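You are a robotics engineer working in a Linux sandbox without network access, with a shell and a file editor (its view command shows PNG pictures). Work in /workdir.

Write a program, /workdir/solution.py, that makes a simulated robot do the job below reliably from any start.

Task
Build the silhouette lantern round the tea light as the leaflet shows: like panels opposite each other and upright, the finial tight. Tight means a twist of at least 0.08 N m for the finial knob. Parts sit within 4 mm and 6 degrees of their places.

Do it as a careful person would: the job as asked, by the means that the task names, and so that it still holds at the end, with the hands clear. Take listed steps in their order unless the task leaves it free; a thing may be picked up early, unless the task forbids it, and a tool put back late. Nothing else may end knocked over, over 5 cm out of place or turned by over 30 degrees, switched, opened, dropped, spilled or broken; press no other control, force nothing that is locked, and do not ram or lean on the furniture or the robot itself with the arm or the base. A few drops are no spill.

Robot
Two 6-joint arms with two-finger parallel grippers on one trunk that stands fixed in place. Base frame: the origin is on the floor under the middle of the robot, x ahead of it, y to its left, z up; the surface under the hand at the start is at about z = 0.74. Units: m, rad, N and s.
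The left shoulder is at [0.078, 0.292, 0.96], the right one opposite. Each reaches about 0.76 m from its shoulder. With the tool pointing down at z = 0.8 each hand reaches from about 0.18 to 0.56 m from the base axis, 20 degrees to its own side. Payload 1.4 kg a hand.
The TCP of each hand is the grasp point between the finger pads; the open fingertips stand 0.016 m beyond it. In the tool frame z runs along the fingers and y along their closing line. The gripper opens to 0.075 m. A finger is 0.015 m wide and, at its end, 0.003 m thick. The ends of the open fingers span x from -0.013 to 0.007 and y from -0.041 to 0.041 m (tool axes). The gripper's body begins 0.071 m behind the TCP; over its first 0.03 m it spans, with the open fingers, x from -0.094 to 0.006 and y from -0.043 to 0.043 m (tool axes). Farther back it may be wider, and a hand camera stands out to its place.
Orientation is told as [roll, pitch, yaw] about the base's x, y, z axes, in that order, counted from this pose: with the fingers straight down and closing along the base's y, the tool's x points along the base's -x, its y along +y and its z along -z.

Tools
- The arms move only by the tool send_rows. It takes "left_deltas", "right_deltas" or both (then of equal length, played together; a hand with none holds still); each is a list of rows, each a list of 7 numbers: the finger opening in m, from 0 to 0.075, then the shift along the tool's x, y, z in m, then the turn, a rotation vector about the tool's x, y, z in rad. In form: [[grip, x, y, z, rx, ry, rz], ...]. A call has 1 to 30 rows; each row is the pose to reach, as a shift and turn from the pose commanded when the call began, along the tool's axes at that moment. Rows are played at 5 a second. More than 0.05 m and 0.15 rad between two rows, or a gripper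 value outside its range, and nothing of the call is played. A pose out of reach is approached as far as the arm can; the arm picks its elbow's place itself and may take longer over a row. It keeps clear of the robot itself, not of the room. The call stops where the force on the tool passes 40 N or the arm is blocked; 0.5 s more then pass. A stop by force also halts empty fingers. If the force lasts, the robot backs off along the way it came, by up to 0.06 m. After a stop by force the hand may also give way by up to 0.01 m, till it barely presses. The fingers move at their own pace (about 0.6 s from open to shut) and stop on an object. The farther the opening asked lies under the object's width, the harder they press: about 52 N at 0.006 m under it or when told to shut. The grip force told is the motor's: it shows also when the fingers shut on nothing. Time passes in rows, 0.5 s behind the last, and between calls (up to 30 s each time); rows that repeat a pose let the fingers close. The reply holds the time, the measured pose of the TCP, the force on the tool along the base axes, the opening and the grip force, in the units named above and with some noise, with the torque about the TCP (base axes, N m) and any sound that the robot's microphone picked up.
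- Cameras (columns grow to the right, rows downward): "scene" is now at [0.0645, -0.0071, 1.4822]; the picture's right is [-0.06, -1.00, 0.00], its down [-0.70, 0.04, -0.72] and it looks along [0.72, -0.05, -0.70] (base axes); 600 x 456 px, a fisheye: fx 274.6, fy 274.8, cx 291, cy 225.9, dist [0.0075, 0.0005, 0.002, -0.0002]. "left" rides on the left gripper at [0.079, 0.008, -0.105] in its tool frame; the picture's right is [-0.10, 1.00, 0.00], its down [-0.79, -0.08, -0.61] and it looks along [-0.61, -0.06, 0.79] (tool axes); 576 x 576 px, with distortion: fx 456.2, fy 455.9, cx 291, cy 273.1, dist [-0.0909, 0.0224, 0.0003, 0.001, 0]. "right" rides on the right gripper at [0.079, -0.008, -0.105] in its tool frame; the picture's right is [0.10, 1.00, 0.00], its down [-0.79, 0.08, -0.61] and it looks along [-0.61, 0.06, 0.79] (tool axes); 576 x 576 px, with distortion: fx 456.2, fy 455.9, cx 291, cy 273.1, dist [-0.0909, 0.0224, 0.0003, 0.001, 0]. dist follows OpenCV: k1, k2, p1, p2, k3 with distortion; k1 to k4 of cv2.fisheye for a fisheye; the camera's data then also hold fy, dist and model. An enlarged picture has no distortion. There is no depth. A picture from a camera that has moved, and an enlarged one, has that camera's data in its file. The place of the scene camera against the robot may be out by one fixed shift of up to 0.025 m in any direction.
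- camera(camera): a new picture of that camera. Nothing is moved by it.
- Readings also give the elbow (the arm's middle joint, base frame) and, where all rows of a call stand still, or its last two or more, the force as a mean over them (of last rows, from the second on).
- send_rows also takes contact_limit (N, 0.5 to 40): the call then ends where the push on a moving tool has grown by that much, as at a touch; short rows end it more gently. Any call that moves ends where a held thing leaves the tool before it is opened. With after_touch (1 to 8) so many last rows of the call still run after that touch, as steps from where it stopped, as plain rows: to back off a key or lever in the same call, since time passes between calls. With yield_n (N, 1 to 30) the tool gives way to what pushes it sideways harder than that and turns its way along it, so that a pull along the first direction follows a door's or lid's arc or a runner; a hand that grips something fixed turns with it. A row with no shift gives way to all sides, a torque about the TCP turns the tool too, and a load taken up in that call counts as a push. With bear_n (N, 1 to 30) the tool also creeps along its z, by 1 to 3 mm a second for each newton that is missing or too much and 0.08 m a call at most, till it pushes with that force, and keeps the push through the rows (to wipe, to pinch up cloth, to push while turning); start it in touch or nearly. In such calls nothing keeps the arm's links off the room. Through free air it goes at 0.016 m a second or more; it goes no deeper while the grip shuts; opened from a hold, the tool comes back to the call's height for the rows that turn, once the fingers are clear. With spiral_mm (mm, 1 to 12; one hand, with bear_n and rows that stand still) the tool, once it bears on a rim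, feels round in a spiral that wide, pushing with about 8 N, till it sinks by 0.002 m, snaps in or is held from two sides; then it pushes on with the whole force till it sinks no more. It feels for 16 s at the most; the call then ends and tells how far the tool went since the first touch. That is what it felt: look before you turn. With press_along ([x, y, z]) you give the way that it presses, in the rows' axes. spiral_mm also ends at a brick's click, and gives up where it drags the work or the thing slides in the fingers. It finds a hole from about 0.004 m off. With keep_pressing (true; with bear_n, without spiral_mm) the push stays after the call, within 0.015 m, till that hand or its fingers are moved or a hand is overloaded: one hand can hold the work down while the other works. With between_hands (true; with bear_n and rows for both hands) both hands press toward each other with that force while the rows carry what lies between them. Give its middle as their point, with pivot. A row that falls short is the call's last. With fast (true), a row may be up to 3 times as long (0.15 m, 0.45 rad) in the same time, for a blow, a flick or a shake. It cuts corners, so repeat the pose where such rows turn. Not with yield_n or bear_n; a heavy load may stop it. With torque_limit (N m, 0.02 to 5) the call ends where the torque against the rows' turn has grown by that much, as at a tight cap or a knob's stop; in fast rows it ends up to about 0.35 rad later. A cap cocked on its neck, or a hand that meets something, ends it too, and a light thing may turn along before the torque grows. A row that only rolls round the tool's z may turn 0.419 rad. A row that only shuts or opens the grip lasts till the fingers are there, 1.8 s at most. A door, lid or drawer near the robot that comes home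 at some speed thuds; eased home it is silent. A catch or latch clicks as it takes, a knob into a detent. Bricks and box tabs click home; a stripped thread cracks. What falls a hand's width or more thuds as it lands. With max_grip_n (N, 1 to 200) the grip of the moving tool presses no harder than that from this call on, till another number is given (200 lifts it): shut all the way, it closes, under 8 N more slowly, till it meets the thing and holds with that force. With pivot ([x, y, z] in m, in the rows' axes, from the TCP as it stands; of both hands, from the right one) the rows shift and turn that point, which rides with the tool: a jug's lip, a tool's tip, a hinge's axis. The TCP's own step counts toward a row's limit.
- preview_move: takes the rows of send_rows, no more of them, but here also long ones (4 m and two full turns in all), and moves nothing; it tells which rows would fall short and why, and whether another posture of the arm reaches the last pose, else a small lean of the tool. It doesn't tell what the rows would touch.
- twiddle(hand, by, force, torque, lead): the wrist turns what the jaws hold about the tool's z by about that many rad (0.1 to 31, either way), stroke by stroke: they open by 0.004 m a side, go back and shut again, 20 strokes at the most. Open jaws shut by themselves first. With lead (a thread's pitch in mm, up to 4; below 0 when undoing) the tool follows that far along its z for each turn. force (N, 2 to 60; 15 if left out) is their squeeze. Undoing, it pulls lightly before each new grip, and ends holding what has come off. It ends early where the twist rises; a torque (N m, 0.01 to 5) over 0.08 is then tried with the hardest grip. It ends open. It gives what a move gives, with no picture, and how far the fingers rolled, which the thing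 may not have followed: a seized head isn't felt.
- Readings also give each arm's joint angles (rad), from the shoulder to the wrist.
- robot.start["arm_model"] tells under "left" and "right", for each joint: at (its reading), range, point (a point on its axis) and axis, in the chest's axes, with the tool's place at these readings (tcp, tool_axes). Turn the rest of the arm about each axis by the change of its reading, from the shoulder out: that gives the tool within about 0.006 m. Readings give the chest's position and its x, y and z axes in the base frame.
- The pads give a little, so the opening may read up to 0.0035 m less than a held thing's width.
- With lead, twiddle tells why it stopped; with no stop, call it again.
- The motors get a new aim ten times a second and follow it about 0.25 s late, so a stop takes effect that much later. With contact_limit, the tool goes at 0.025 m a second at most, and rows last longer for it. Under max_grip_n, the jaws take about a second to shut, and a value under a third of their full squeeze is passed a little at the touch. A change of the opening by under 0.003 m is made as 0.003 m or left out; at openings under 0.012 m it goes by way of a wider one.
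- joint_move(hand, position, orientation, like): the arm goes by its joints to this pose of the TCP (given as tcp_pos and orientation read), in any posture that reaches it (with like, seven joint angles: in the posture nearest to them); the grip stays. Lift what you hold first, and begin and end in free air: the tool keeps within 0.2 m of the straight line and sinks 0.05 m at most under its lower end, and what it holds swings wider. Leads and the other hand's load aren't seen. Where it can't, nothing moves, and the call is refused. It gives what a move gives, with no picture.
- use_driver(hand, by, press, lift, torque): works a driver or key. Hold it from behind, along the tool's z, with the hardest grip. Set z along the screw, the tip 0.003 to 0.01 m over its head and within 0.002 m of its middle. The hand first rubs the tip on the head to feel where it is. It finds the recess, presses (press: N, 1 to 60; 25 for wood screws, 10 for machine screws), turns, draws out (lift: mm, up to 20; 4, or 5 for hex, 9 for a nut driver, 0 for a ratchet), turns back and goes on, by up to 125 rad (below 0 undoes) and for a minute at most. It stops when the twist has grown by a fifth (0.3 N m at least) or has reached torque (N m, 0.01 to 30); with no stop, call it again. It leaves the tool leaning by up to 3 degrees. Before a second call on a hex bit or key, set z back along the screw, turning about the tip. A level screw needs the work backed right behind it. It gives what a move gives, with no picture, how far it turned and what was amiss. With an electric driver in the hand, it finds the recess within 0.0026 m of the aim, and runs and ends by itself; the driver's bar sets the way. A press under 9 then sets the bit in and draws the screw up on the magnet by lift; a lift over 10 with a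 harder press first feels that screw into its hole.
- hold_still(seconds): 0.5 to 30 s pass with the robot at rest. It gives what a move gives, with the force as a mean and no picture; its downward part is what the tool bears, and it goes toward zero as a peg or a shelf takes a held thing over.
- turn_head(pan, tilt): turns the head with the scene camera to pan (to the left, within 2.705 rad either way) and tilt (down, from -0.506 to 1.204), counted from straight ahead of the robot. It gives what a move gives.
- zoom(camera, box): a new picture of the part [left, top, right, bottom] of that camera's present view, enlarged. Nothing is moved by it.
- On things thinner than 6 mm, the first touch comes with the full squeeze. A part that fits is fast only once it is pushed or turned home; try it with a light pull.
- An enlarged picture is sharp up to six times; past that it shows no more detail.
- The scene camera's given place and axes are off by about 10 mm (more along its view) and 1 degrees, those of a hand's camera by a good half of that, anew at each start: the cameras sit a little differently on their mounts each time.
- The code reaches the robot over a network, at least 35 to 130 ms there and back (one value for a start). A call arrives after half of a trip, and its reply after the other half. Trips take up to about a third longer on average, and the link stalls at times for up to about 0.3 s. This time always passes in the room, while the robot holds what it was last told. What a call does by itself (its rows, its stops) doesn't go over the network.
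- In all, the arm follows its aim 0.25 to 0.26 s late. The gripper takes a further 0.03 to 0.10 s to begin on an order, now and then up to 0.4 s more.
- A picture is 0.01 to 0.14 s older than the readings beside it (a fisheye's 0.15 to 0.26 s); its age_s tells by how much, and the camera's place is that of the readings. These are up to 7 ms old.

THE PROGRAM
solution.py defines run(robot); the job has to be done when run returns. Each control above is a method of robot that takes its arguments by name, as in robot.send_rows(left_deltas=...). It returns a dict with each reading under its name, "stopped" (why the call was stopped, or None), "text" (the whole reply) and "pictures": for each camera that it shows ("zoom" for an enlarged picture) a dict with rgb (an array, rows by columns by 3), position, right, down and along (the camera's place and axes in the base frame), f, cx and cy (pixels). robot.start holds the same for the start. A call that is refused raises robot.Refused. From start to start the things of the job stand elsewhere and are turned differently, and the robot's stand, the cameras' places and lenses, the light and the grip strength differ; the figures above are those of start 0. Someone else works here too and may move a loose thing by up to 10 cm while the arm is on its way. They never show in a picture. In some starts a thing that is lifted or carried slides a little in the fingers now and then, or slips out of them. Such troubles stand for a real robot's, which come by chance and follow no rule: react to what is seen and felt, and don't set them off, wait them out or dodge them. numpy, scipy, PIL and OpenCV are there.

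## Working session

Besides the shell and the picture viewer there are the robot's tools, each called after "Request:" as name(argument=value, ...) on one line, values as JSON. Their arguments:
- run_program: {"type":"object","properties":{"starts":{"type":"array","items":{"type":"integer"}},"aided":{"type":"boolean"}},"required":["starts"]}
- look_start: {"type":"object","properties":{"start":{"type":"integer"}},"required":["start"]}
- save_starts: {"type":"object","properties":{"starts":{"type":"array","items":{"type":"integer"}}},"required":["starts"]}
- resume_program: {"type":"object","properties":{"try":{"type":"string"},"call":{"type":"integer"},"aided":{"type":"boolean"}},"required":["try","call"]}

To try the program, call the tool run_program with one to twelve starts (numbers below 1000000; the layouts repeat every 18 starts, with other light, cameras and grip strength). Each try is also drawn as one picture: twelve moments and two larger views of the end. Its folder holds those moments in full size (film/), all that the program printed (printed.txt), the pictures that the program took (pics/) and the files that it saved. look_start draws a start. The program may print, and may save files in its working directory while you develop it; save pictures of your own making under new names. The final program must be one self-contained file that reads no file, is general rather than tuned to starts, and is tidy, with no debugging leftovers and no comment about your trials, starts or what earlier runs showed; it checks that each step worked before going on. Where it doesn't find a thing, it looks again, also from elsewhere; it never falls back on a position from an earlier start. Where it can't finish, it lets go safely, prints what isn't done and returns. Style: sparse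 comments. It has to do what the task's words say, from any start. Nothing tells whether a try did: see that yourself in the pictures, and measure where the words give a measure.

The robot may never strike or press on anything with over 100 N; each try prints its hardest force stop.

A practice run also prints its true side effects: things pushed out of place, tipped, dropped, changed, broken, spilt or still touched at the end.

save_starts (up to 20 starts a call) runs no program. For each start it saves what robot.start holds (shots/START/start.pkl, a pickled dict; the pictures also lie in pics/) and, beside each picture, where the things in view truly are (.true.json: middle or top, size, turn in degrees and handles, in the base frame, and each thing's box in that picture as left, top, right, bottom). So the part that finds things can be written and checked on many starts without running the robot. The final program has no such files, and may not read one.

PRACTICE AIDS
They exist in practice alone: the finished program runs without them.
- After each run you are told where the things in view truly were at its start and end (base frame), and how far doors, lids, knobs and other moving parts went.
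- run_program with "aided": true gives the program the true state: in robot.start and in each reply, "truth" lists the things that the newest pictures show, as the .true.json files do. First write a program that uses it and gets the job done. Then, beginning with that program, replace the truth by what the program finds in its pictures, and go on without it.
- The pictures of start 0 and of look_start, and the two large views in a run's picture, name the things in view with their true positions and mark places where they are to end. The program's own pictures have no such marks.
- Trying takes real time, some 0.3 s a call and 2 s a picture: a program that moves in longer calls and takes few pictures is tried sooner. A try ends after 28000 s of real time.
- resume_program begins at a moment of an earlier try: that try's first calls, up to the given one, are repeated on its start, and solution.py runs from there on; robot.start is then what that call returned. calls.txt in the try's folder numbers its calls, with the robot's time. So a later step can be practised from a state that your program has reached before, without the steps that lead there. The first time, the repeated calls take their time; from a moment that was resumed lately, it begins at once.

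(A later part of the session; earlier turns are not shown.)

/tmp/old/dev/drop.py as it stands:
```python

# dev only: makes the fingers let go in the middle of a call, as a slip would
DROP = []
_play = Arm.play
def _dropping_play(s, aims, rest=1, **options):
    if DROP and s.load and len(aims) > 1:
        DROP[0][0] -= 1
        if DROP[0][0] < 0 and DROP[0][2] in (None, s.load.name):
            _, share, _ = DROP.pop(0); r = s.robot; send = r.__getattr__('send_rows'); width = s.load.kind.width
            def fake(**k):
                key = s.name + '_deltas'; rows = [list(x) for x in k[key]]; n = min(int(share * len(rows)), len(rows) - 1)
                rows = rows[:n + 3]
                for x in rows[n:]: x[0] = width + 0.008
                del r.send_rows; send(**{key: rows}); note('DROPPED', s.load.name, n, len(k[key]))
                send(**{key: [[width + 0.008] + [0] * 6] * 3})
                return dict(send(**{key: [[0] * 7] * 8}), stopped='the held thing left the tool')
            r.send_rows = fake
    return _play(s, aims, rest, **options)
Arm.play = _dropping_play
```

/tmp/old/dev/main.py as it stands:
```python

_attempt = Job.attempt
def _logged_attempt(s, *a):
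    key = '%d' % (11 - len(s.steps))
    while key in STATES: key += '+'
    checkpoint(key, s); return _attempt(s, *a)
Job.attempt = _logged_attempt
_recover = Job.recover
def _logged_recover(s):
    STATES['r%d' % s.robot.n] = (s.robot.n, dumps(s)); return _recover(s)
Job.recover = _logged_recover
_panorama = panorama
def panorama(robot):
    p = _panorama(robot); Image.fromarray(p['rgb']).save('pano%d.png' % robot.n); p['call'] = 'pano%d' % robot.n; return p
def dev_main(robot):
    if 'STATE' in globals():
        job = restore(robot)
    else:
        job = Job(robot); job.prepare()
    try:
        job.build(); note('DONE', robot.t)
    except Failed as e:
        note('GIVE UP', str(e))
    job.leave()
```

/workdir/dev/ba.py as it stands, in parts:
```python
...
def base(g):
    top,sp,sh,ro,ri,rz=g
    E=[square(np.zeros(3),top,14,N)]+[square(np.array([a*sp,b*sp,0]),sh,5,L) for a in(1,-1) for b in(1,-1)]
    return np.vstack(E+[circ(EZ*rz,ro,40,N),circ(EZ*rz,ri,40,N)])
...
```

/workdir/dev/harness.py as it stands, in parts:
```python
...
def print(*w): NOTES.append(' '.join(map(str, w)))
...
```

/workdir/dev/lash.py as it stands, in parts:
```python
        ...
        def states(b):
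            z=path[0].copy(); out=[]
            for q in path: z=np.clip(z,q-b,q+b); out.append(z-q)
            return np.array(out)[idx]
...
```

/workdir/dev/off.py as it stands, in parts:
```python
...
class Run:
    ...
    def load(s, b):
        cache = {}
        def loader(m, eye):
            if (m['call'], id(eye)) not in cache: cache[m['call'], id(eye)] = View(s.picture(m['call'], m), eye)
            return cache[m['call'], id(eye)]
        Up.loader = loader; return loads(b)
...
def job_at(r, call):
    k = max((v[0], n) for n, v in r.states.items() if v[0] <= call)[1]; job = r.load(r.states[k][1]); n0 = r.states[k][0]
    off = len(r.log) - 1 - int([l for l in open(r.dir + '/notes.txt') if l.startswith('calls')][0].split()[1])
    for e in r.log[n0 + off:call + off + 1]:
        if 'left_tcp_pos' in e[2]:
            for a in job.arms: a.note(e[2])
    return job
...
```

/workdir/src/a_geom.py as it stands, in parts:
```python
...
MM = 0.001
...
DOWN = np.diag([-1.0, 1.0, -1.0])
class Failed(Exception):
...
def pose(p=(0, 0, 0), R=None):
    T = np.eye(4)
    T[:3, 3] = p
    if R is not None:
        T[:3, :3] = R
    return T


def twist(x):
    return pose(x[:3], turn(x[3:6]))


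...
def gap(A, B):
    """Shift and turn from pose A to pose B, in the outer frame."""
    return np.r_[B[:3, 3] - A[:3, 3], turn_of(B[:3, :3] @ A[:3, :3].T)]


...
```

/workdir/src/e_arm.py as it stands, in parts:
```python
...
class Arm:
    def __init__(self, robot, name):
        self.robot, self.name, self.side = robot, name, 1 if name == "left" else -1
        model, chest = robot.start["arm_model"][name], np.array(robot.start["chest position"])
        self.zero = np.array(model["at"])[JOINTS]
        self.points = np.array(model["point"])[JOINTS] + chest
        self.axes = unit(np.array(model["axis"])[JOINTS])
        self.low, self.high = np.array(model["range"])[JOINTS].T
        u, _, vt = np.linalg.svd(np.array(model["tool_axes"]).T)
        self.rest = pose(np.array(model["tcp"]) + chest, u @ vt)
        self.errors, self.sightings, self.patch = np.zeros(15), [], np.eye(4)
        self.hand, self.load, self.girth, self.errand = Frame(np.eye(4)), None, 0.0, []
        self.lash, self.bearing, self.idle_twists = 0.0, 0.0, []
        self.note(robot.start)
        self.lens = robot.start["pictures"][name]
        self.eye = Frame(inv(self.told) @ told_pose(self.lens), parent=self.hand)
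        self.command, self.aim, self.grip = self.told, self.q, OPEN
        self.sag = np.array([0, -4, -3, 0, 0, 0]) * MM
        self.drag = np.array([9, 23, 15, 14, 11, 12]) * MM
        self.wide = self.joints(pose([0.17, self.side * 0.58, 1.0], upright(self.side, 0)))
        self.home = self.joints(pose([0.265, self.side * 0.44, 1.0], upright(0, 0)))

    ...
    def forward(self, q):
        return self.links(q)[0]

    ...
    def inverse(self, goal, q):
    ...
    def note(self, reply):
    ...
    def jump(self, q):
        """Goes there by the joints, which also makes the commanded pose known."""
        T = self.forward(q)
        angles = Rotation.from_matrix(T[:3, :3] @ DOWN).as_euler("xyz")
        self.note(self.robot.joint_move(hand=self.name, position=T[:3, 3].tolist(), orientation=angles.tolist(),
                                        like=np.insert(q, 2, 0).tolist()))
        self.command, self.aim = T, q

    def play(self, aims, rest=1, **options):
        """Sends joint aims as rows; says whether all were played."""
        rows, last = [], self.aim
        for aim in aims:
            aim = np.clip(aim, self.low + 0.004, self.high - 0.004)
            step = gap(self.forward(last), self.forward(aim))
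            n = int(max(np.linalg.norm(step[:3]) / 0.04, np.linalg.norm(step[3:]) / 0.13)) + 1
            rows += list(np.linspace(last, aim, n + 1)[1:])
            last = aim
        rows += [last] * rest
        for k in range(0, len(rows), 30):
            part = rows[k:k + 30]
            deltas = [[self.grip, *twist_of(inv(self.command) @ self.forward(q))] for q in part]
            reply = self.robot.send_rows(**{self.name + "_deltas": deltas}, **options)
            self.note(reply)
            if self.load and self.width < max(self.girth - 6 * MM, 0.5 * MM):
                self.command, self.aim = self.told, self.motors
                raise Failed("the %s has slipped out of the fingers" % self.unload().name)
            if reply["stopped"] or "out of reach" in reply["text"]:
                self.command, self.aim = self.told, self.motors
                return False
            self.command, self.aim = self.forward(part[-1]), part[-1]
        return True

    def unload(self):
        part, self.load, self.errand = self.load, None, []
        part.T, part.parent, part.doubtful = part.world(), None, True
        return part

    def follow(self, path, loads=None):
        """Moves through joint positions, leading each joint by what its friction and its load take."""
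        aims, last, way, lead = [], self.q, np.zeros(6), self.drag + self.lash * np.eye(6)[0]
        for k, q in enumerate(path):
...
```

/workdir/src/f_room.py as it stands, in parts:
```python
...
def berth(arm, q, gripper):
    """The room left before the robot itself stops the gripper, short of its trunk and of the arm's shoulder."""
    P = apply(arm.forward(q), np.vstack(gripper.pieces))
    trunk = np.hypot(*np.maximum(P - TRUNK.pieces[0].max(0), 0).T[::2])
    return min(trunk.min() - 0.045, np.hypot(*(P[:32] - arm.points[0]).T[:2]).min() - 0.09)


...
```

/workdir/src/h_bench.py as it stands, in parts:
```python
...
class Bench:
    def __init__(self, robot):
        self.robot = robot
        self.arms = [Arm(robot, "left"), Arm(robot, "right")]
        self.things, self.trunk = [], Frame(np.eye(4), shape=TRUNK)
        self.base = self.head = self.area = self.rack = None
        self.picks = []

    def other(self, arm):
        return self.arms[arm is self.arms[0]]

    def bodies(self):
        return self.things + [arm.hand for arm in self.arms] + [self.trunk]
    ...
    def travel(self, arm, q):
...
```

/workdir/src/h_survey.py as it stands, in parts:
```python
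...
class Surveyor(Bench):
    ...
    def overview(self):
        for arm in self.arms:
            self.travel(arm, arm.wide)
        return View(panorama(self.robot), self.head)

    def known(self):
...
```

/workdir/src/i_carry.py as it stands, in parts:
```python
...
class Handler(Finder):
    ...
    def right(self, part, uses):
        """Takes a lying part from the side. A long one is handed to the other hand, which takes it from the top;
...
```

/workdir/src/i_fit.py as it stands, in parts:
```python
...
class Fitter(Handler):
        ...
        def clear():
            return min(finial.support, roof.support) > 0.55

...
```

```bash
cd /workdir && cat dev/n.sh dev/main.py dev/drop.py; ls runs/032_start87 runs/032_start87/film | head -50; dev/n.sh 032_start87 170 | tail -70
```

```text
#!/bin/bash
# notes of a run without the routine lines
grep -v " found \| base moved 0...* \[ *-\?0\." /workdir/runs/$1*/notes.txt | sed 's/np.float..//g; s/  */ /g' | cut -c1-${2:-170}

_attempt = Job.attempt
def _logged_attempt(s, *a):
    key = '%d' % (s.steps.index(a[0]))
    while key in STATES: key += '+'
    checkpoint(key, s); return _attempt(s, *a)
Job.attempt = _logged_attempt
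_recover = Job.recover
def _logged_recover(s):
    STATES['r%d' % s.robot.n] = (s.robot.n, dumps(s)); return _recover(s)
Job.recover = _logged_recover
_panorama = panorama
def panorama(robot):
    p = _panorama(robot); Image.fromarray(p['rgb']).save('pano%d.png' % robot.n); p['call'] = 'pano%d' % robot.n; return p
def dev_main(robot):
    if 'STATE' in globals():
        job = restore(robot)
    else:
        job = Job(robot); job.prepare()
    try:
        job.build(); note('DONE', robot.t)
    except Stop:
        note('STOP')
    except Failed as e:
        note('GIVE UP', str(e))
    job.leave()
class Stop(Exception): pass
_build_attempt = Job.attempt
def _stopping_attempt(s, *a):
    if s.steps.index(a[0]) >= globals().get('STOP', 99): raise Stop()
    return _build_attempt(s, *a)
Job.attempt = _stopping_attempt

# dev only: makes the fingers let go in the middle of a call, as a slip would. DROP rows: [step, nth play with load, share]
DROP = []
_play = Arm.play
CUR = [0]
_drop_attempt = Job.attempt
def _attempt_noting_step(s, step):
    CUR[0] = s.steps.index(step)
    if not DROP and globals().get('RANDOM') and not STATES.get('drops'):
        rng = np.random.default_rng(); STATES['drops'] = (0, b'')
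        for group in RANDOM: DROP.append([int(rng.choice(group)), int(rng.random() < .65), rng.uniform(.15, .95)])
        note('DROPS', DROP)
    return _drop_attempt(s, step)
Job.attempt = _attempt_noting_step
def _dropping_play(s, aims, rest=1, **options):
    if DROP and s.load and len(aims) > 1 and DROP[0][0] == CUR[0]:
        DROP[0][1] -= 1
        if DROP[0][1] < 0:
            _, _, share = DROP.pop(0); r = s.robot; send = r.__getattr__('send_rows'); width = s.load.kind.width
            def fake(**k):
                key = s.name + '_deltas'; rows = [list(x) for x in k[key]]; n = min(int(share * len(rows)), len(rows) - 1)
                rows = rows[:n + 3]
                for x in rows[n:]: x[0] = width + 0.008
                del r.send_rows; send(**{key: rows}); note('DROPPED', s.load.name, n, len(k[key]))
                send(**{key: [[width + 0.008] + [0] * 6] * 3})
                return dict(send(**{key: [[0] * 7] * 8}), stopped='the held thing left the tool')
            r.send_rows = fake
    return _play(s, aims, rest, **options)
Arm.play = _dropping_play
runs/032_start87:
calls.txt
film
film.png
log.pkl
notes.txt
pano100.png
pano12.png
pano141.png
pano423.png
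pano631.png
pano642.png
pano675.png
pano686.png
pano722.png
pano733.png
pano769.png
pano806.png
pano897.png
pano90.png
pano926.png
pano955.png
pics
printed.txt
solution.py

runs/032_start87/film:
00_0s.png
01_90s.png
02_160s.png
03_265s.png
04_407s.png
05_624s.png
06_832s.png
07_1079s.png
08_1196s.png
09_1330s.png
10_1570s.png
11_1737s.png
 660 f292 DROPPED finial 8 9
 662 f292 TROUBLE the finial has slipped out of the fingers
## checkpoint 10++ call 675 t 1189.5
 686 f292 tumbled finial 0.57 [380.1 113. 764.7] 0.79
 693 f294 examined finial [(0.27), (0.81)] [ -6.7 159.2 -15. ] -0.0349
 696 f295 spot finial 0.79 [-1.2 0.2 -1.5 6. -3.9 0.9]
 704 f295 take left 0.0 [ 1.6 -4.3 2.5 9.3 -0.2 -8.2] 0.0248
 706 f296 spot finial 0.7 [-0. 1.3 -0.5 2.9 19.6 0.1]
 706 f296 meeting inf None
 706 f296 set down 11.98 [378.8 103.5 762. ] [-0.89 0.45 0. ]
 [call 707 send_rows] stopped in row 4 (left hand): the held thing left the tool; the commanded pose is now the measured one | stopped in row 4 (left hand): the held thin
 707 f296 TROUBLE the finial has slipped out of the fingers
## checkpoint 10+++ call 722 t 1255.2
 733 f296 tumbled finial 0.61 [375.2 94.6 761. ] 0.84
 740 f298 examined finial [(0.35), (0.82)] [-14.2 139.1 -18. ] 0.19
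 743 f299 spot finial 0.8 [-2.9 1.4 -0.2 -2.1 5.1 0.7]
 749 f299 take left 0.0 [-1.3 -1.3 -1.3 1.1 -1.4 3. ] 0.025
 751 f300 spot finial 0.8 [ -0.1 1.1 3.5 237.7 24.8 2.5]
 751 f300 meeting inf None
 751 f300 set down 5.08 [259.6 -12. 753.6] [-0.15 -0.38 0.91]
 757 f300 TROUBLE the finial is to be taken anew
## checkpoint 10++++ call 769 t 1329.6
 778 f302 examined finial [(0.84), (0.78)] [-117.8 58.2 -26.5] 1.0
 781 f303 spot finial 0.86 [ 1.5 2.4 1.3 3.4 -1.8 0. ]
 787 f303 take right 10.0 [ -4.8 15.1 0.4 -14.8 -2.9 -18.7] 0.0436
 789 f303 TROUBLE the fingers don't get hold of the finial
## checkpoint 10+++++ call 806 t 1407.6
 815 f305 examined finial [(0.82), (0.76)] [-105.6 56. -26.6] 1.0
 818 f306 spot finial 0.84 [ 2.5 2.2 1.1 0.3 -4.5 0. ]
 826 f306 take right 10.0 [ -4.7 6.6 0.4 -6.6 -6.7 -17.2] 0.025
 830 f307 watch 78 0.79 0.93
 836 f319 watch 76 1.09 0.88
 838 f327 slid? strayed 0.39 0.42 [-1.2 3.9 0.1] [-0.2 0. 0.1 1.8 4.2 0. ]
 845 f331 line up [-1. 1.4 -1.6] [-16.7 -4.5 4.2] 0.69
 852 f335 line up [-0. -2.9 -0.4] [-20.2 -3.8 1.4] 0.76
 858 f340 slid? strayed 0.45 0.45 [ 0.07 0.29 -0.05] [-0.1 -0. 0.1 -1.5 0.2 -0. ]
 858 f340 line up [ 0.4 -0.6 -1.3] [-6.5 2.2 1.5] 0.69
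 861 f347 slid? slid 0.38 0.43 [0.31 0.39 0.65] [ -2.2 -0.4 2.8 2.6 -19.4 0. ]
 861 f348 slid? strayed 0.38 0.45 [0.37 0.59 0.82] [ -2.1 -0.4 2.7 3.5 -16.6 0. ]
 861 f349 slid? slid 0.38 0.43 [0.33 0.36 0.64] [ -2.2 -0.4 2.9 2.7 -17.8 -0. ]
 863 f350 watch 76 0.99 0.92
 865 f358 slid? strayed 0.36 0.44 [-1.3 -4.2 13.6] [ 0.2 0.1 -0.3 1. 6.9 0. ]
 867 f359 watch 71 0.92 0.9
 869 f366 slid? strayed 0.39 0.42 [ 3.3 -4.2 15.8] [ 1.2 0.2 -1.5 -2.6 9.7 -0. ]
 873 f371 slid? strayed 0.41 0.45 [-1. -1.5 -1.1] [ 0.3 0. -0.3 -1.1 0.8 -0. ]
 875 f379 slid? strayed 0.45 0.45 [ 0.2 -0.5 -0.12] [ 0.2 0. -0.2 -0.1 3.7 -0. ]
 877 f380 watch 73 1.13 0.77
 879 f388 slid? slid 0.36 0.35 [-0.04 -0.12 -0.43] [ 2.6 0.5 -10.8 10.2 -33.4 -0. ]
 879 f389 slid? strayed 0.36 0.41 [ 2.4 -2.4 -10.7] [-0. 0. 0.1 1.7 -2.1 0. ]
 881 f390 watch 77 1.19 0.92
 883 f398 slid? strayed 0.44 0.46 [-0.3 -3.2 6.8] [ 0.3 0. -0.3 0.1 -1.2 -0. ]
 883 f398 TROUBLE the finial isn't seen over the roof
## checkpoint 10++++++ call 897 t 1571.1
 901 f399 watch 74 0.87 0.92
 907 f407 watch 74 1.07 0.83
 911 f412 watch 75 1.22 0.91
 913 f416 TROUBLE the finial isn't seen over the roof
## checkpoint 10+++++++ call 926 t 1623.6
 930 f417 watch 76 0.78 0.85
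 936 f425 watch 75 1.06 0.94
 940 f430 watch 75 1.21 0.91
 942 f434 TROUBLE the finial isn't seen over the roof
## checkpoint 10++++++++ call 955 t 1674.3
 959 f435 watch 70 0.8 0.89
 965 f443 watch 65 1.26 0.94
 969 f448 watch 69 1.3 0.89
 971 f452 TROUBLE the finial isn't seen over the roof
 971 f452 GIVE UP the finial isn't seen over the roof
 972 f452 set down 1.14 [271.6 27.2 749.3] [-0.02 0. 1. ]
calls 979 cpu 440 fits 452
```

```bash
cd /workdir && cat dev/off.py; cat dev/sum.py; cat dev/plans.py
```

```text
import glob, sys, json, os
sys.path.insert(0, '/workdir')
for _f in sorted(glob.glob('/workdir/src/*.py')) + ['/workdir/dev/harness.py']: exec(compile(open(_f).read(), _f, 'exec'))
from mont import mont
from builtins import print
class Run:
    def __init__(s, pat):
        s.dir = sorted(glob.glob('/workdir/runs/' + pat + '*'))[-1]
        s.__dict__.update(pickle.load(open(s.dir + '/log.pkl', 'rb')))
        s.pics = [(json.load(open(f)), f[:-5] + '.png') for f in sorted(glob.glob(s.dir + '/pics/*zoom.json'), key=lambda f: int(os.path.basename(f).split('_')[0]))]
        metas = [e[2]['pictures']['zoom'] for e in s.log if e[0] == 'zoom']
        s.file = {m['call']: p[1] for m, p in zip(metas[::-1], s.pics[::-1])}; s.meta = {m['call']: m for m in metas}
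    def picture(s, call, m=None): return dict(m or s.meta[call], rgb=np.array(Image.open(s.file.get(call) or '%s/%s.png' % (s.dir, call)).convert('RGB')))
    def load(s, b):
        cache = {}
        def loader(m, eye):
            if (m['call'], id(eye)) not in cache: cache[m['call'], id(eye)] = View(s.picture(m['call'], m), eye)
            return cache[m['call'], id(eye)]
        Up.loader = loader; return loads(b)
    def refit(s, i, **o):
        views, bodies, reach, k = s.load(s.fits[i]); m = _fit(views, bodies, reach, **k)
        return views, bodies, m
    def show(s, idx, out='/tmp/a.png', cols=3, size=None, **o):
        ims = []
        for i in idx:
            views, bodies, m = s.refit(i); ims += [overlay(v, m, **o) for v in views]
            print(i, [v.meta['call'] for v in views], [(sname(b), round(b.support, 2)) for b in bodies if b.shares])
        mont(ims, out, cols, size)
def job_at(r, call):
    k = max((v[0], n) for n, v in r.states.items() if v[0] <= call)[1]; job = r.load(r.states[k][1]); n0 = r.states[k][0]
    off = len(r.log) - 1 - int([l for l in open(r.dir + '/notes.txt') if l.startswith('calls')][0].split()[1])
    for e in r.log[n0 + off:call + off + 1]:
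        if 'left_tcp_pos' in e[2]:
            for a in job.arms: a.note(e[2])
    return job
rawfit = _fit
import sys,glob,re
for d in sorted(glob.glob('/workdir/runs/'+sys.argv[1]+'*')):
    L=open(d+'/notes.txt').read().split('\n'); cps=[l.split() for l in L if l.startswith('## checkpoint')]
    end=[l for l in L if l.startswith('calls')]; calls=[int(c[4]) for c in cps]+[int(end[0].split()[1])]
    print(d.split('/')[-1],'DONE' if any(re.search(r'f\d+ DONE',l) for l in L) else 'NOT DONE',end[0],'|',' '.join('%s:%d'%(c[2],b-a) for c,a,b in zip(cps,calls,calls[1:])))
    for l in L:
        m=re.search(r'slid\? \S+ (\S+) (\S+)',l)
        if re.search(r'TROUBLE|DROP|GIVE|examined|\[call|Error|Failed|Dropped|tight|Refused',l) or m and float(m[2])>float(m[1])+.02 and max(abs(float(x)) for x in l.split("[")[1].split("]")[0].split()[:3])>7 or 'base moved' in l and max(map(lambda x:abs(float(x)),l.split('[')[1][:-1].split()[:2]))>2: print('   ',l[:230])
from dev.off import *
def desc(a,G,poses):
    Q=[a.joints(P@G) for P in poses]
    return '%s%d@%d:%.2f'%(a.name[0],round(np.degrees(np.arcsin(np.clip(-G[2,0],-1,1)))),round((G@[0,0,.016,1])[2]*1000),min(q[2] for q in Q))
def one(pat):
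    r=Run(pat); job=r.load(r.states['0'][1]); job.picks=[]; out=[]; t=time.time(); B=job.base.T
    for name,figure,method,place in job.steps:
        def order(part):
            x,y,_=part.world()[:3,3]-B[:3,3]; return part.parent is None,-y if name=='post' else -x
        part=min([p for p in job.parts(name) if not p.fitted and p.figure==figure],key=order)
        uses={'tea light':lambda:light_uses(B),'post':lambda:post_uses(B,*place),'panel':lambda:panel_uses(B,*place),'roof':lambda:roof_uses(B),'finial':lambda:finial_uses(B@pose(.136*EZ))}[name]()
        try:
            a,R,G,(poses,pl)=job.plan(part,uses,job.arms); out.append(desc(a,G,poses+[part.T@R]))
        except Failed: out.append('FAIL'); poses,pl=uses[0]
        part.T=nudged(pl[0],-.02*EZ) if name=='post' else pl; part.fitted=True
    a,G,m,e=job.plan_strokes(part,job.parts('roof')[0]); out.append('%s%d %.1f'%(a.name[0],round(np.degrees(np.arcsin(-G[2,0]))),e[0]-e[1]))
    return '%s %2d %3.0fs '%(pat,int(pat.split('start')[1])%18,time.time()-t)+' '.join(out)
if __name__=='__main__':
    import multiprocessing as mp
    pats={int(d.split('start')[1])%18:os.path.basename(d) for d in sorted(glob.glob('/workdir/runs/02[123]*'))}
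    with mp.Pool(2) as P:
        for s in P.imap(one,[pats[k] for k in sorted(pats)]): print(s,flush=True)
```

```bash
cd /workdir && cat > /tmp/q.py <<'E'
from dev.off import *
np.set_printoptions(precision=3,suppress=True,linewidth=200)
r=Run('032_start87')
job=job_at(r,781); a=job.arms[1]
n=int([l for l in open(r.dir + '/notes.txt') if l.startswith('calls')][0].split()[1]); off=len(r.log)-1-n
print('base',job.base.T[:3,3])
for c in list(range(779,790))+list(range(817,828)):
    e=r.log[c+off]
    if 'right_tcp_pos' in e[2]:
        a.note(e[2]); T=a.hand.T
        print(c,e[0],len(e[1].get('right_deltas',[])),T[:3,3],'y',T[:3,1],'z',T[:3,2],np.array(e[2]['right_wrist_force']),e[2]['stopped'],'berth %.3f'%berth(a,a.q,a.hand.shape), [k for k in e[2] if k not in r.log[5][2] and 'reach' in k])
    else: print(c,e[0])
print(r.log[786+off][2]['text'])
E
PYTHONPATH=/workdir python3 /tmp/q.py
```

```text
base [ 0.381 -0.061  0.775]
779 send_rows 1 [ 0.254 -0.052  0.905] y [-0.979 -0.004 -0.202] z [ 0.197  0.22  -0.955] [ 2.5  2.4 -0.4] None berth 0.052 []
780 send_rows 11 [ 0.277 -0.019  0.815] y [-0.962  0.273  0.   ] z [ 0.044  0.156 -0.987] [-3.9 -3.2  1. ] None berth 0.044 []
781 zoom
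782 send_rows 5 [ 0.273 -0.016  0.819] y [-0.96   0.279  0.004] z [ 0.044  0.166 -0.985] [ 0.8  0.3 -2.3] None berth 0.041 []
783 send_rows 4 [ 0.275 -0.016  0.821] y [-0.96   0.281 -0.008] z [ 0.055  0.161 -0.985] [ 0.5 -1.4 -2.8] None berth 0.043 []
784 send_rows 4 [ 0.272 -0.016  0.82 ] y [-0.961  0.277  0.006] z [ 0.041  0.164 -0.986] [ 3.5  3.3 -1.4] None berth 0.040 []
785 send_rows 8 [ 0.27  -0.019  0.77 ] y [-0.96  0.28  0.  ] z [ 0.04   0.14  -0.989] [1.2 0.1 0.5] None berth 0.037 []
786 send_rows 4 [ 0.273 -0.012  0.775] y [-0.961  0.277  0.004] z [ 0.045  0.17  -0.984] [ 0.5 -1.  -3.2] None berth 0.039 []
787 send_rows 4 [ 0.273 -0.014  0.776] y [-0.96   0.279 -0.007] z [ 0.054  0.164 -0.985] [ 4.   3.6 -2.8] None berth 0.039 []
788 send_rows 1 [ 0.273 -0.014  0.776] y [-0.961  0.277 -0.006] z [ 0.053  0.164 -0.985] [ 4.2  3.9 -2.5] None berth 0.039 []
789 send_rows 8 [ 0.283 -0.019  0.822] y [-0.954  0.298 -0.007] z [ 0.059  0.168 -0.984] [ 0.3  0.  -2.2] None berth 0.050 []
817 send_rows 11 [ 0.289 -0.021  0.818] y [-1.     0.011 -0.003] z [ 0.004  0.172 -0.985] [-3.6 -3.   0.5] None berth 0.059 []
818 zoom
819 send_rows 4 [ 0.282 -0.015  0.821] y [-1.     0.014  0.002] z [ 0.     0.172 -0.985] [ 0.3 -0.3 -2.9] None berth 0.053 []
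820 send_rows 4 [ 0.282 -0.014  0.822] y [-1.     0.019  0.001] z [ 0.003  0.175 -0.985] [ 3.   2.8 -1.4] None berth 0.052 []
821 send_rows 4 [ 0.282 -0.011  0.822] y [-1.     0.015 -0.004] z [ 0.007  0.182 -0.983] [ 0.7 -0.6 -0.4] None berth 0.052 []
822 send_rows 8 [ 0.28  -0.012  0.777] y [-1.     0.021  0.003] z [ 0.001  0.171 -0.985] [ 0.9 -0.3  2.3] None berth 0.048 []
823 send_rows 3 [ 0.279 -0.01   0.778] y [-1.     0.017  0.001] z [ 0.002  0.18  -0.984] [ 4.   3.7 -1.7] None berth 0.047 []
824 send_rows 3 [ 0.28  -0.012  0.776] y [-1.     0.018 -0.002] z [ 0.005  0.171 -0.985] [ 0.4 -0.4  2.9] None berth 0.047 []
825 send_rows 1 [ 0.279 -0.013  0.775] y [-1.     0.018 -0.002] z [ 0.005  0.17  -0.985] [1.  0.  5.2] None berth 0.049 []
826 send_rows 3 [ 0.279 -0.013  0.775] y [-1.     0.018 -0.002] z [ 0.005  0.17  -0.985] [1.4 0.4 3.9] None berth 0.049 []
827 send_rows 9 [ 0.284 -0.02   0.823] y [-1.     0.028  0.002] z [ 0.003  0.166 -0.986] [-0.8  0.  -3.4] None berth 0.062 []
time: 1381.8
left_tcp_pos: [0.2623, 0.4426, 1.003]
left_orientation: [0.009, -0.01, 0.0]
left_wrist_force: [0.5, -0.1, -2.1]
left_moment: [-0.02, -0.06, 0.04]
left_gripper_width: 0.0748
left_grasp_force: 0.1
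left_joint angles: [-0.524, 0.037, 0.0, 1.693, 1.396, 1.573, -0.524]
left_elbow: [0.0859, 0.315, 1.224]
right_tcp_pos: [0.2689, -0.0257, 0.7721]
right_orientation: [0.026, -0.14, 1.323]
right_wrist_force: [0.5, -1.0, -3.2]
right_moment: [-0.08, -0.02, 0.03]
right_gripper_width: 0.0436
right_grasp_force: 0.1
right_joint angles: [0.93, 0.581, 0.0, 1.939, 0.503, 1.494, -0.389]
right_elbow: [0.158, -0.168, 1.1811]
right joints allow a turn about the tool's z of: [2.443, -1.745]
chest position: [-0.0001, 0.0, 0.9601]
chest axes: [[1.0, 0.0, 0.0], [0.0, 1.0, 0.0], [0.0, 0.0, 1.0]]
head pan, tilt: [-0.002, 1.1]
```

```bash
cd /workdir && cat > /tmp/q.py <<'E'
from dev.off import *
np.set_printoptions(precision=3,suppress=True,linewidth=200)
r=Run('032_start87')
job=r.load(r.states['10++++'][1]); a=job.arms[1]
n=int([l for l in open(r.dir + '/notes.txt') if l.startswith('calls')][0].split()[1]); off=len(r.log)-1-n
C=a.command; print(a.low,a.high,a.sag,a.drag,a.lash)
for c in range(770,830):
    e=r.log[c+off]
    if 'right_deltas' in e[1]:
        C=C@twist(np.array(e[1]['right_deltas'][-1][1:])); a.note(e[2]); q=a.inverse(C,a.motors)
        if e[2]['stopped'] or 'out of reach' in e[2]['text']: print('STOP',e[2]['stopped']); C=a.told
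        print(c,len(e[1]['right_deltas']),a.told[:3,3],gap(a.told,C)[:3]*1000,'q',a.motors,'lag',(q-a.motors)*1000,e[2]['time'])
E
PYTHONPATH=/workdir python3 /tmp/q.py
```

```text
[-2.583 -1.536  0.035 -1.536  0.035 -2.059] [3.019 2.059 3.054 1.536 3.107 2.059] [ 0.     0.001  0.024 -0.012 -0.006 -0.004] [0.007 0.027 0.017 0.013 0.022 0.016] 0.0024603078081253393
774 1 [ 0.172 -0.581  1.   ] [-7.845  8.246 -1.047] q [-1.174  0.283  1.419  1.434  1.561 -0.167] lag [  3.071 -26.967  42.686   2.592  23.414 -24.288] 1347.8
776 30 [ 0.357 -0.202  0.928] [-15.779   7.074  -1.381] q [ 0.395  0.15   1.862  0.948  1.584 -0.512] lag [ 50.096 -50.131  64.065 -19.692  17.389  11.745] 1361.1
777 13 [ 0.251 -0.065  0.9  ] [-17.384   5.333   0.876] q [ 0.991  0.069  2.074  0.752  1.599 -0.641] lag [ 63.028 -28.641  28.2    -6.428  11.566  21.965] 1364.4
779 1 [ 0.251 -0.066  0.901] [-17.884   6.033   0.476] q [ 0.992  0.063  2.08   0.748  1.602 -0.649] lag [ 62.795 -22.601  22.222  -2.028   8.126  30.593] 1370.9
780 11 [ 0.274 -0.034  0.812] [-17.262  13.177  -5.385] q [ 0.909  0.488  1.896  0.652  1.499 -0.412] lag [ 43.92   12.744   5.164 -19.962 -28.355  49.026] 1373.7
782 5 [ 0.27  -0.03   0.816] [-19.721  16.677  10.49 ] q [ 0.923  0.477  1.897  0.652  1.494 -0.395] lag [ 57.431 -31.497  -0.981   8.189 -26.196  40.951] 1375.5
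783 4 [ 0.272 -0.029  0.818] [-16.597  13.303   9.292] q [ 0.924  0.476  1.889  0.659  1.506 -0.394] lag [ 59.124 -31.569   4.934   3.659   5.013  42.411] 1376.8
784 4 [ 0.268 -0.03   0.817] [-25.194  10.272   3.41 ] q [ 0.926  0.475  1.895  0.66   1.494 -0.395] lag [ 60.259 -31.635  32.724  -9.961 -25.538  45.971] 1378.2
785 8 [ 0.267 -0.034  0.767] [-22.37    4.307  -7.859] q [ 0.93   0.592  1.947  0.51   1.508 -0.39 ] lag [ 58.928   4.598  35.985 -28.248   3.47   43.463] 1380.4
786 4 [ 0.269 -0.026  0.772] [-17.877  21.573  10.677] q [ 0.931  0.582  1.938  0.502  1.493 -0.389] lag [ 60.202 -38.951  10.818 -22.111 -24.97   45.563] 1381.8
787 4 [ 0.27  -0.028  0.773] [-24.499   4.009   4.272] q [ 0.931  0.575  1.944  0.503  1.505 -0.389] lag [ 62.456 -34.823  38.738   3.615   4.065  47.7  ] 1383.1
788 1 [ 0.27  -0.028  0.773] [-24.399   4.109   4.272] q [ 0.931  0.575  1.944  0.503  1.504 -0.391] lag [ 62.71  -34.678  38.494   3.183   5.257  49.968] 1383.9
789 8 [ 0.28  -0.034  0.819] [-13.952  11.441   9.718] q [ 0.895  0.475  1.887  0.655  1.501 -0.4  ] lag [ 47.002 -33.487   5.85    6.95   -6.436  17.67 ] 1386.1
790 5 [ 0.288 -0.041  0.837] [-12.861  12.056  11.252] q [ 0.867  0.446  1.846  0.733  1.502 -0.415] lag [ 43.478 -42.187  11.291  -2.194  -9.399  24.178] 1387.6
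791 5 [ 0.297 -0.046  0.858] [-14.124   9.909   9.461] q [ 0.84   0.42   1.794  0.811  1.503 -0.425] lag [ 42.741 -42.575  19.54   -3.653  -9.7    18.004] 1389.2
792 5 [ 0.306 -0.051  0.878] [-14.341  10.461  10.266] q [ 0.81   0.394  1.746  0.879  1.501 -0.436] lag [ 45.02  -39.028  11.093   5.108  -6.894  19.968] 1390.8
793 5 [ 0.314 -0.057  0.897] [-14.077   9.624  11.034] q [ 0.784  0.378  1.69   0.951  1.501 -0.447] lag [ 41.526 -43.499  13.881   4.038  -8.98   19.718] 1392.4
794 5 [ 0.322 -0.064  0.917] [-14.402   9.966  10.973] q [ 0.757  0.361  1.634  1.02   1.5   -0.457] lag [ 42.771 -39.729   8.982   8.624  -8.495  19.759] 1393.9
796 30 [ 0.303 -0.5    0.981] [-8.722  4.147 -2.747] q [-0.678  0.299  1.471  1.337  1.537 -0.213] lag [  6.83  -14.676  34.257   4.587  27.332   5.124] 1404.8
797 11 [ 0.177 -0.579  0.993] [-9.546  0.834 -0.152] q [-1.165  0.305  1.425  1.431  1.548 -0.13 ] lag [ -8.622  -4.234   9.753   9.378  32.665 -10.147] 1407.6
811 1 [ 0.177 -0.579  0.994] [-9.046  1.634 -1.152] q [-1.167  0.307  1.417  1.436  1.549 -0.129] lag [ -6.476  -6.671  16.954   4.761  31.689 -11.004] 1425.3
813 30 [ 0.393 -0.173  0.99 ] [-13.734   8.5    -1.07 ] q [ 0.412  0.089  1.707  0.956  1.504 -0.686] lag [ 46.574 -40.748  50.416 -17.96   23.418  30.925] 1438.8
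814 13 [ 0.256 -0.062  0.906] [-18.922   5.196  -0.738] q [ 0.978  0.067  2.053  0.753  1.596 -0.62 ] lag [ 62.099 -21.655  25.715  -2.848  10.821  48.081] 1442.0
816 1 [ 0.256 -0.062  0.906] [-18.722   5.496  -0.638] q [ 0.98   0.067  2.055  0.753  1.599 -0.619] lag [ 60.521 -20.971  24.277  -2.575   7.632  46.904] 1448.6
817 11 [ 0.286 -0.035  0.815] [-16.612  12.361  -5.604] q [ 0.89   0.494  1.872  0.684  1.454 -0.694] lag [ 44.646  14.208   3.315 -13.625 -26.105  23.124] 1451.4
819 4 [ 0.278 -0.028  0.818] [-19.151  14.728  11.494] q [ 0.917  0.491  1.863  0.696  1.453 -0.668] lag [ 60.802 -41.119   9.823   0.986  -7.303  49.562] 1453.0
820 4 [ 0.278 -0.028  0.819] [-22.087  11.469   4.859] q [ 0.918  0.487  1.866  0.693  1.454 -0.662] lag [ 62.507 -38.282  35.948 -22.187  -8.192  45.992] 1454.3
821 4 [ 0.278 -0.025  0.819] [-22.174  10.193  -1.107] q [ 0.922  0.489  1.863  0.686  1.454 -0.662] lag [ 60.218 -12.491  24.689 -15.772  -7.82   47.908] 1455.7
822 8 [ 0.276 -0.026  0.774] [-27.375   2.051 -11.952] q [ 0.925  0.591  1.912  0.546  1.456 -0.653] lag [ 59.723  11.938  44.288 -28.966  -9.981  41.558] 1457.9
823 3 [ 0.275 -0.024  0.775] [-24.399  10.862   4.311] q [ 0.929  0.585  1.917  0.539  1.452 -0.653] lag [ 58.86  -37.802  42.164 -24.167 -25.558  42.243] 1459.0
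824 3 [ 0.275 -0.025  0.773] [-25.908   0.272 -11.441] q [ 0.929  0.591  1.916  0.54   1.46  -0.653] lag [ 61.005  10.639  44.605 -26.074   5.568  42.157] 1460.2
825 1 [ 0.275 -0.026  0.772] [-25.208   1.272 -10.741] q [ 0.93   0.59   1.922  0.536  1.461 -0.652] lag [ 60.823  11.887  38.709 -22.206   4.944  42.033] 1462.3
826 3 [ 0.275 -0.026  0.772] [-25.208   1.272 -10.741] q [ 0.93   0.59   1.922  0.536  1.461 -0.652] lag [ 60.823  11.888  38.71  -22.208   4.944  42.034] 1463.5
827 9 [ 0.281 -0.034  0.82 ] [-13.552  13.87   12.682] q [ 0.901  0.482  1.867  0.706  1.458 -0.665] lag [ 50.06  -40.069   2.223   4.83   -4.818  28.62 ] 1465.9
828 15 [ 0.383 -0.086  0.947] [-12.324  11.564  -5.104] q [ 0.586  0.494  1.322  1.186  1.538 -0.128] lag [ 31.698  -5.879  29.585 -15.319 -24.722   3.83 ] 1470.1
```

```bash
cd /workdir && cat > /tmp/q.py <<'E'
import pickle,sys,glob,numpy as np
from dev.off import *
np.set_printoptions(precision=0,suppress=True,linewidth=200)
def one(pat):
    r=Run(pat); print(pat)
    for name in ('left','right'):
        C=None; rows=[]; seg=[]
        def flush(tag):
            if len(seg)>8: print('  ',name,'n',len(seg),'mean lag',np.mean(seg,0)*1000,'| ends with',tag)
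            seg.clear()
        for c,e in enumerate(r.log):
            if not isinstance(e[2],dict) or name+'_tcp_pos' not in e[2]: continue
            told=pose(e[2][name+'_tcp_pos'],Rotation.from_euler('xyz',e[2][name+'_orientation']).as_matrix()@DOWN)
            if e[0]=='joint_move' and e[1]['hand']==name: C=pose(e[1]['position'],Rotation.from_euler('xyz',e[1]['orientation']).as_matrix()@DOWN)
            st=e[0]=='send_rows' and (e[2].get('stopped') or 'out of reach' in e[2]['text'])
            if name+'_deltas' in e[1] and C is not None:
                C=C@twist(np.array(e[1][name+'_deltas'][-1][1:]))
                if st: C=told; flush('own stop %d %s'%(c,str(e[2].get('stopped'))[:50]))
                else: seg.append(gap(told,C))
            elif st: flush('other stop %d'%c)
        flush('end')
for p in sys.argv[1:]: one(p)
E
PYTHONPATH=/workdir python3 /tmp/q.py 032_start87 032_start76 027_start74 023_start61 025_start59 029_start83; grep -l "stopped in row" runs/02[1-9]*/notes.txt
```

```text
032_start87
   left n 175 mean lag [ 0. -0.  0. -2. -4. -0.] | ends with own stop 616 stopped in row 9 (left hand): the held thing left 
   left n 43 mean lag [ 1. -1.  1. -6.  3. -1.] | ends with own stop 707 stopped in row 4 (left hand): the held thing left 
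   left n 58 mean lag [ 0. -1.  4. -4. -4.  5.] | ends with end
   right n 188 mean lag [ 0.  1.  1.  3. -5.  0.] | ends with other stop 616
   right n 76 mean lag [-11.   9.  10.   8. -22.  21.] | ends with end
032_start76
   left n 236 mean lag [-1. -0.  2. -4. -3.  0.] | ends with end
   right n 284 mean lag [ 1.  1.  1.  2. -5.  2.] | ends with end
027_start74
   left n 118 mean lag [-1. -2. -2. -6.  2. -3.] | ends with other stop 467
   right n 142 mean lag [-0.  1.  3.  4. -7. -0.] | ends with own stop 467 stopped in row 14 (right hand): the held thing lef
   right n 26 mean lag [-3.  0.  1. -8.  3. -1.] | ends with end
023_start61
   left n 351 mean lag [ -2.  -4.   3. -16.  -4.  -6.] | ends with own stop 876 stopped in row 11 (left hand): the held thing left
   right n 135 mean lag [ 1. -0.  1.  1. -7.  0.] | ends with other stop 876
025_start59
   left n 80 mean lag [-1. -1. -1. -5. -1. -4.] | ends with own stop 178 stopped in row 4 (left hand): the held thing left 
   left n 75 mean lag [  2.   0.   3.  -5. -16.  -1.] | ends with end
   right n 19 mean lag [  0.   2.   1.   1. -12.   7.] | ends with other stop 178
   right n 34 mean lag [ -5.   1.  -2.  13. -17. -18.] | ends with end
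029_start83
   left n 177 mean lag [-1.  2. -1.  6.  1.  2.] | ends with end
   right n 269 mean lag [ 0.  1.  3.  3. -7.  1.] | ends with end
runs/021_start43/notes.txt
runs/022_start44/notes.txt
runs/022_start51/notes.txt
runs/023_start61/notes.txt
runs/025_start59/notes.txt
runs/027_start74/notes.txt
runs/028_start103/notes.txt
```

```bash
cd /workdir && grep -h "^ *\[call" runs/0[12]*/notes.txt | sed 's/.*send_rows\] //; s/row [0-9]*/row N/g' | cut -c1-260 | sort | uniq -c | sort -rn | head -12; cat dev/harness.py | head -70; cat dev/ed.py
```

```text
     15 None | heard: thud
      4 stopped in row N (left hand): the held thing left the tool; the commanded pose is now the measured one | stopped in row N (left hand): the held thing left the tool; the commanded pose is now the measured one
      2 stopped in row N (right hand): the held thing left the tool; the commanded pose is now the measured one | stopped in row N (right hand): the held thing left the tool; the commanded pose is now the measured one
      2 None | right hand out of reach, approached as far as the arm can: row N (row N: the arm would meet the robot's body; short by 0.009 m and 0.0 rad)
      2 None | right hand out of reach, approached as far as the arm can: row N (row N: the arm would meet the robot's body; short by 0.003 m and 0.0 rad)
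      1 stopped in row N (right hand): the held thing left the tool; the commanded pose is now the measured one | heard: thud / stopped in row N (right hand): the held thing left the tool; the commanded pose is now the measured one
      1 None | the right forearm leant on something, up to 4 N
      1 None | right hand out of reach, approached as far as the arm can: row N (row N: the arm would meet the robot's body; short by 0.008 m and 0.0 rad)
      1 None | right hand out of reach, approached as far as the arm can: row N (row N: the arm would meet the robot's body; short by 0.006 m and 0.0 rad)
      1 None | right hand out of reach, approached as far as the arm can: row N (row N: the arm would meet the other arm; short by 0.016 m and 0.035 rad)
      1 None | right hand out of reach, approached as far as the arm can: row N (row N: the arm would meet the other arm; short by 0.007 m and 0.017 rad)
      1 None | right hand out of reach, approached as far as the arm can: row N (row N: the arm would meet the other arm; short by 0.005 m and 0.0 rad)


# ================= development harness
import pickle, io, time, base64, zlib, traceback, copy
from PIL import Image, ImageDraw
np.set_printoptions(suppress=True, linewidth=220, precision=2)
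LOG = []
FITS = []
class Rec:
    def __init__(s, robot):
        s._r = robot; s.start = robot.start; s.Refused = robot.Refused; s.n = 0; s.truth = robot.start.get('truth'); s.truths = []; s.t = 0
        LOG.append(('start', {}, strip(robot.start)))
    def __getattr__(s, name):
        fn = getattr(s._r, name)
        def call(**k):
            r = fn(**k); s.n += 1
            s.t = r.get('time', s.t)
            if r.get('pictures') and 'truth' in r: s.truth = r['truth']; s.truths.append(s.truth)
            for p in r.get('pictures', {}).values(): p['call'] = s.n
            LOG.append((name, k, strip(r)))
            odd = [l for l in r.get('text', '').split('\n') if name not in ('zoom', 'camera') and not l.startswith(('time', 'left_', 'right_', 'chest', 'head pan', 'left joints', 'right joints'))]
            if odd or r.get('stopped'): print('   [call %d %s] %s | %s' % (s.n, name, r.get('stopped'), ' / '.join(odd)[:400]))
            return r
        return call
def strip(r):
    r = {k: v for k, v in r.items() if k != 'truth'}
    r['pictures'] = {n: {k: v for k, v in p.items() if k != 'rgb'} for n, p in r.get('pictures', {}).items()}
    return r
class Pk(pickle.Pickler):
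    def persistent_id(s, o):
        if isinstance(o, type) and globals().get(o.__name__) is o and o.__module__ == Frame.__module__: return ('g', o.__name__)
        if isinstance(o, Rec): return ('robot',)
        if isinstance(o, np.ndarray) and o.ndim == 3 and o.dtype == np.uint8: return ('img', o.shape)
        if isinstance(o, Shape):
            for n, v in globals().items():
                if v is o: return ('g', n)
            if getattr(o, 'made', None): return ('made',) + o.made
        if isinstance(o, View): return ('view', o.meta, o.eye)
class Up(pickle.Unpickler):
    robot = None; loader = None
    def persistent_load(s, p):
        if p[0] == 'g': return globals()[p[1]]
        if p[0] == 'robot': return Up.robot
        if p[0] == 'img': return np.zeros(p[1], np.uint8)
        if p[0] == 'made': return globals()[p[1]](*p[2])
        if p[0] == 'view': return Up.loader(p[1], p[2]) if Up.loader else None
def dumps(o):
    b = io.BytesIO(); Pk(b).dump(o); return b.getvalue()
def loads(b): return Up(io.BytesIO(b)).load()
def tagged(name):
    fn = globals()[name]
    def make(*a):
        sh = fn(*a); sh.made = (name, a); return sh
    globals()[name] = make
tagged('gripper_shape'); tagged('finger_shape')
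_vi = View.__init__
def _view_init(s, picture, eye=None):
    _vi(s, picture, eye); s.meta = {k: v for k, v in picture.items() if k != 'rgb'}
View.__init__ = _view_init
_fit = fit
def sname(b):
    return next((n for n, v in globals().items() if v is b.shape), getattr(b.shape, 'made', ('?',))[0])
def fit(views, bodies, reach, pairs, **k):
    k['pairs'] = pairs
    for b in bodies: b.shares = {}
    if not str(views[0].meta.get('call')).startswith('pano'): FITS.append(dumps((views, bodies, reach, k)))
    return _fit(views, bodies, reach, **k)
def overlay(view, matches, gamma=.6, scale=1):
    im = Image.fromarray((255 * (view.rgb / 255) ** gamma).astype(np.uint8))
    if scale != 1: im = im.resize((int(im.width * scale), int(im.height * scale)), Image.BICUBIC)
def sub(p,a,b):
    s=open(p).read(); assert s.count(a)==1,(p,a,s.count(a)); open(p,'w').write(s.replace(a,b))
def cut(p,a,b,new):
    s=open(p).read(); i=s.index(a); j=s.index(b,i) if b else len(s); open(p,'w').write(s[:i]+new+s[j:])
```

```bash
cd /workdir && grep -l "leant" runs/*/notes.txt; grep -l "out of reach" runs/*/notes.txt; cat > /tmp/e.py <<'E'
from dev.ed import *
sub('src/e_arm.py','''            if self.load and self.width < max(self.girth - 6 * MM, 0.5 * MM):
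                self.command, self.aim = self.told, self.motors
                raise Failed("the %s has slipped out of the fingers" % self.unload().name)
            if reply["stopped"] or "out of reach" in reply["text"]:
                self.command, self.aim = self.told, self.motors
                return False
            self.command, self.aim = self.forward(part[-1]), part[-1]
        return True
''','''            self.command, self.aim = self.forward(part[-1]), part[-1]
            halted = [self, self.twin] if reply["stopped"] else [self] if "out of reach" in reply["text"] else []
            for arm in halted:
                arm.note(reply)
                arm.command, arm.aim = arm.told, arm.motors
            if self.load and self.width < max(self.girth - 6 * MM, 0.5 * MM):
                raise Failed("the %s has slipped out of the fingers" % self.unload().name)
            if halted:
                return False
        return True
''')
sub('src/e_arm.py','''"""Sends joint aims as rows; says whether all were played."""''','''"""Sends joint aims as rows; says whether all were played. A stop sets both arms' commands to where they are."""''')
sub('src/e_arm.py','''        self.robot, self.name, self.side = robot, name, 1 if name == "left" else -1
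''','''        self.robot, self.name, self.side, self.twin = robot, name, 1 if name == "left" else -1, None
''')
sub('src/h_bench.py','''        self.arms = [Arm(robot, "left"), Arm(robot, "right")]
''','''        self.arms = left, right = Arm(robot, "left"), Arm(robot, "right")
        left.twin, right.twin = right, left
''')
sub('src/h_bench.py','''    def other(self, arm):
        return self.arms[arm is self.arms[0]]

''','')
sub('src/h_survey.py','''            self.travel(arm, arm.wide)
        return View''','''            self.travel(arm, arm.wide)
            arm.jump(arm.wide)
        return View''')
import re,glob
for f in glob.glob('src/*.py'):
    s=open(f).read(); t=re.sub(r'self\.other\((\w+)\)',r'\1.twin',s)
    if t!=s: open(f,'w').write(t)
E
PYTHONPATH=/workdir python3 /tmp/e.py; grep -n "twin" src/*.py | cut -c1-160; grep -n "other(" dev/*.py | cut -c1-100
```

```text
runs/021_start43/notes.txt
runs/019_start38/notes.txt
runs/021_start43/notes.txt
runs/021_start44/notes.txt
runs/021_start46/notes.txt
runs/023_start59/notes.txt
runs/023_start60/notes.txt
runs/023_start61/notes.txt
runs/027_start76/notes.txt
runs/032_start83/notes.txt
src/e_arm.py:35:        self.robot, self.name, self.side, self.twin = robot, name, 1 if name == "left" else -1, None
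src/e_arm.py:152:            halted = [self, self.twin] if reply["stopped"] else [self] if "out of reach" in reply["text"] else []
src/h_bench.py:13:        left.twin, right.twin = right, left
src/h_bench.py:22:        return Room(arm, self.bodies(), arm.twin)
src/h_bench.py:26:        other = arm.twin
src/h_bench.py:33:        arm.twin.errand, arm.errand = [], [q for q in map(arm.joints, poses) if q is not None]
src/h_bench.py:59:                self.park(arm.twin)
src/h_bench.py:149:        arm, middle = worker.twin, points.mean(0)
src/i_carry.py:82:                giver, R, grip, _ = self.plan(part, [([], None)], [arm for arm in self.arms if holds[arm.twin]])
src/i_carry.py:88:        meeting = self.meeting(giver, holds[giver.twin])
src/i_carry.py:102:        part, taker, rng = giver.load, giver.twin, np.random.default_rng()
src/i_carry.py:123:        part, taker = giver.load, giver.twin
src/i_fit.py:39:            tried.append(arm.twin.q)
src/i_fit.py:307:        room = Room(arm, [b for b in self.things if b not in (finial, roof)], arm.twin)
dev/common.py:16:    o = job.other(a)
dev/exp6.py:3:    a, G, P = job.plan(light, grips_round(.008, range(0, 360, 15)), light_uses(B), (.0
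dev/exp6.py:13:    a, G, (S, way) = job.plan(post, grips_round(.078, range(0, 360, 90)), post_uses(B
dev/exp6.py:31:    a, G, S = job.plan(panel, grips_flat(), panel_uses(B, side), (.022, .014), .03); 
dev/exp6.py:57:        a, G, _ = job.plan(part, grips_round(h, range(0, 360, 15))[:24], [(0, [], Non
dev/t12.py:18:    try: giver,R,grip,_=job.plan(part,[([],None)],[arm for arm in job.arms if holds[jo
dev/t12.py:23:    m=job.meeting(giver,holds[job.other(giver)]); t3=time.time()
dev/t13.py:10:    giver=job.arms[side]; holds=job.holds_for(job.other(giver),part,uses)
```

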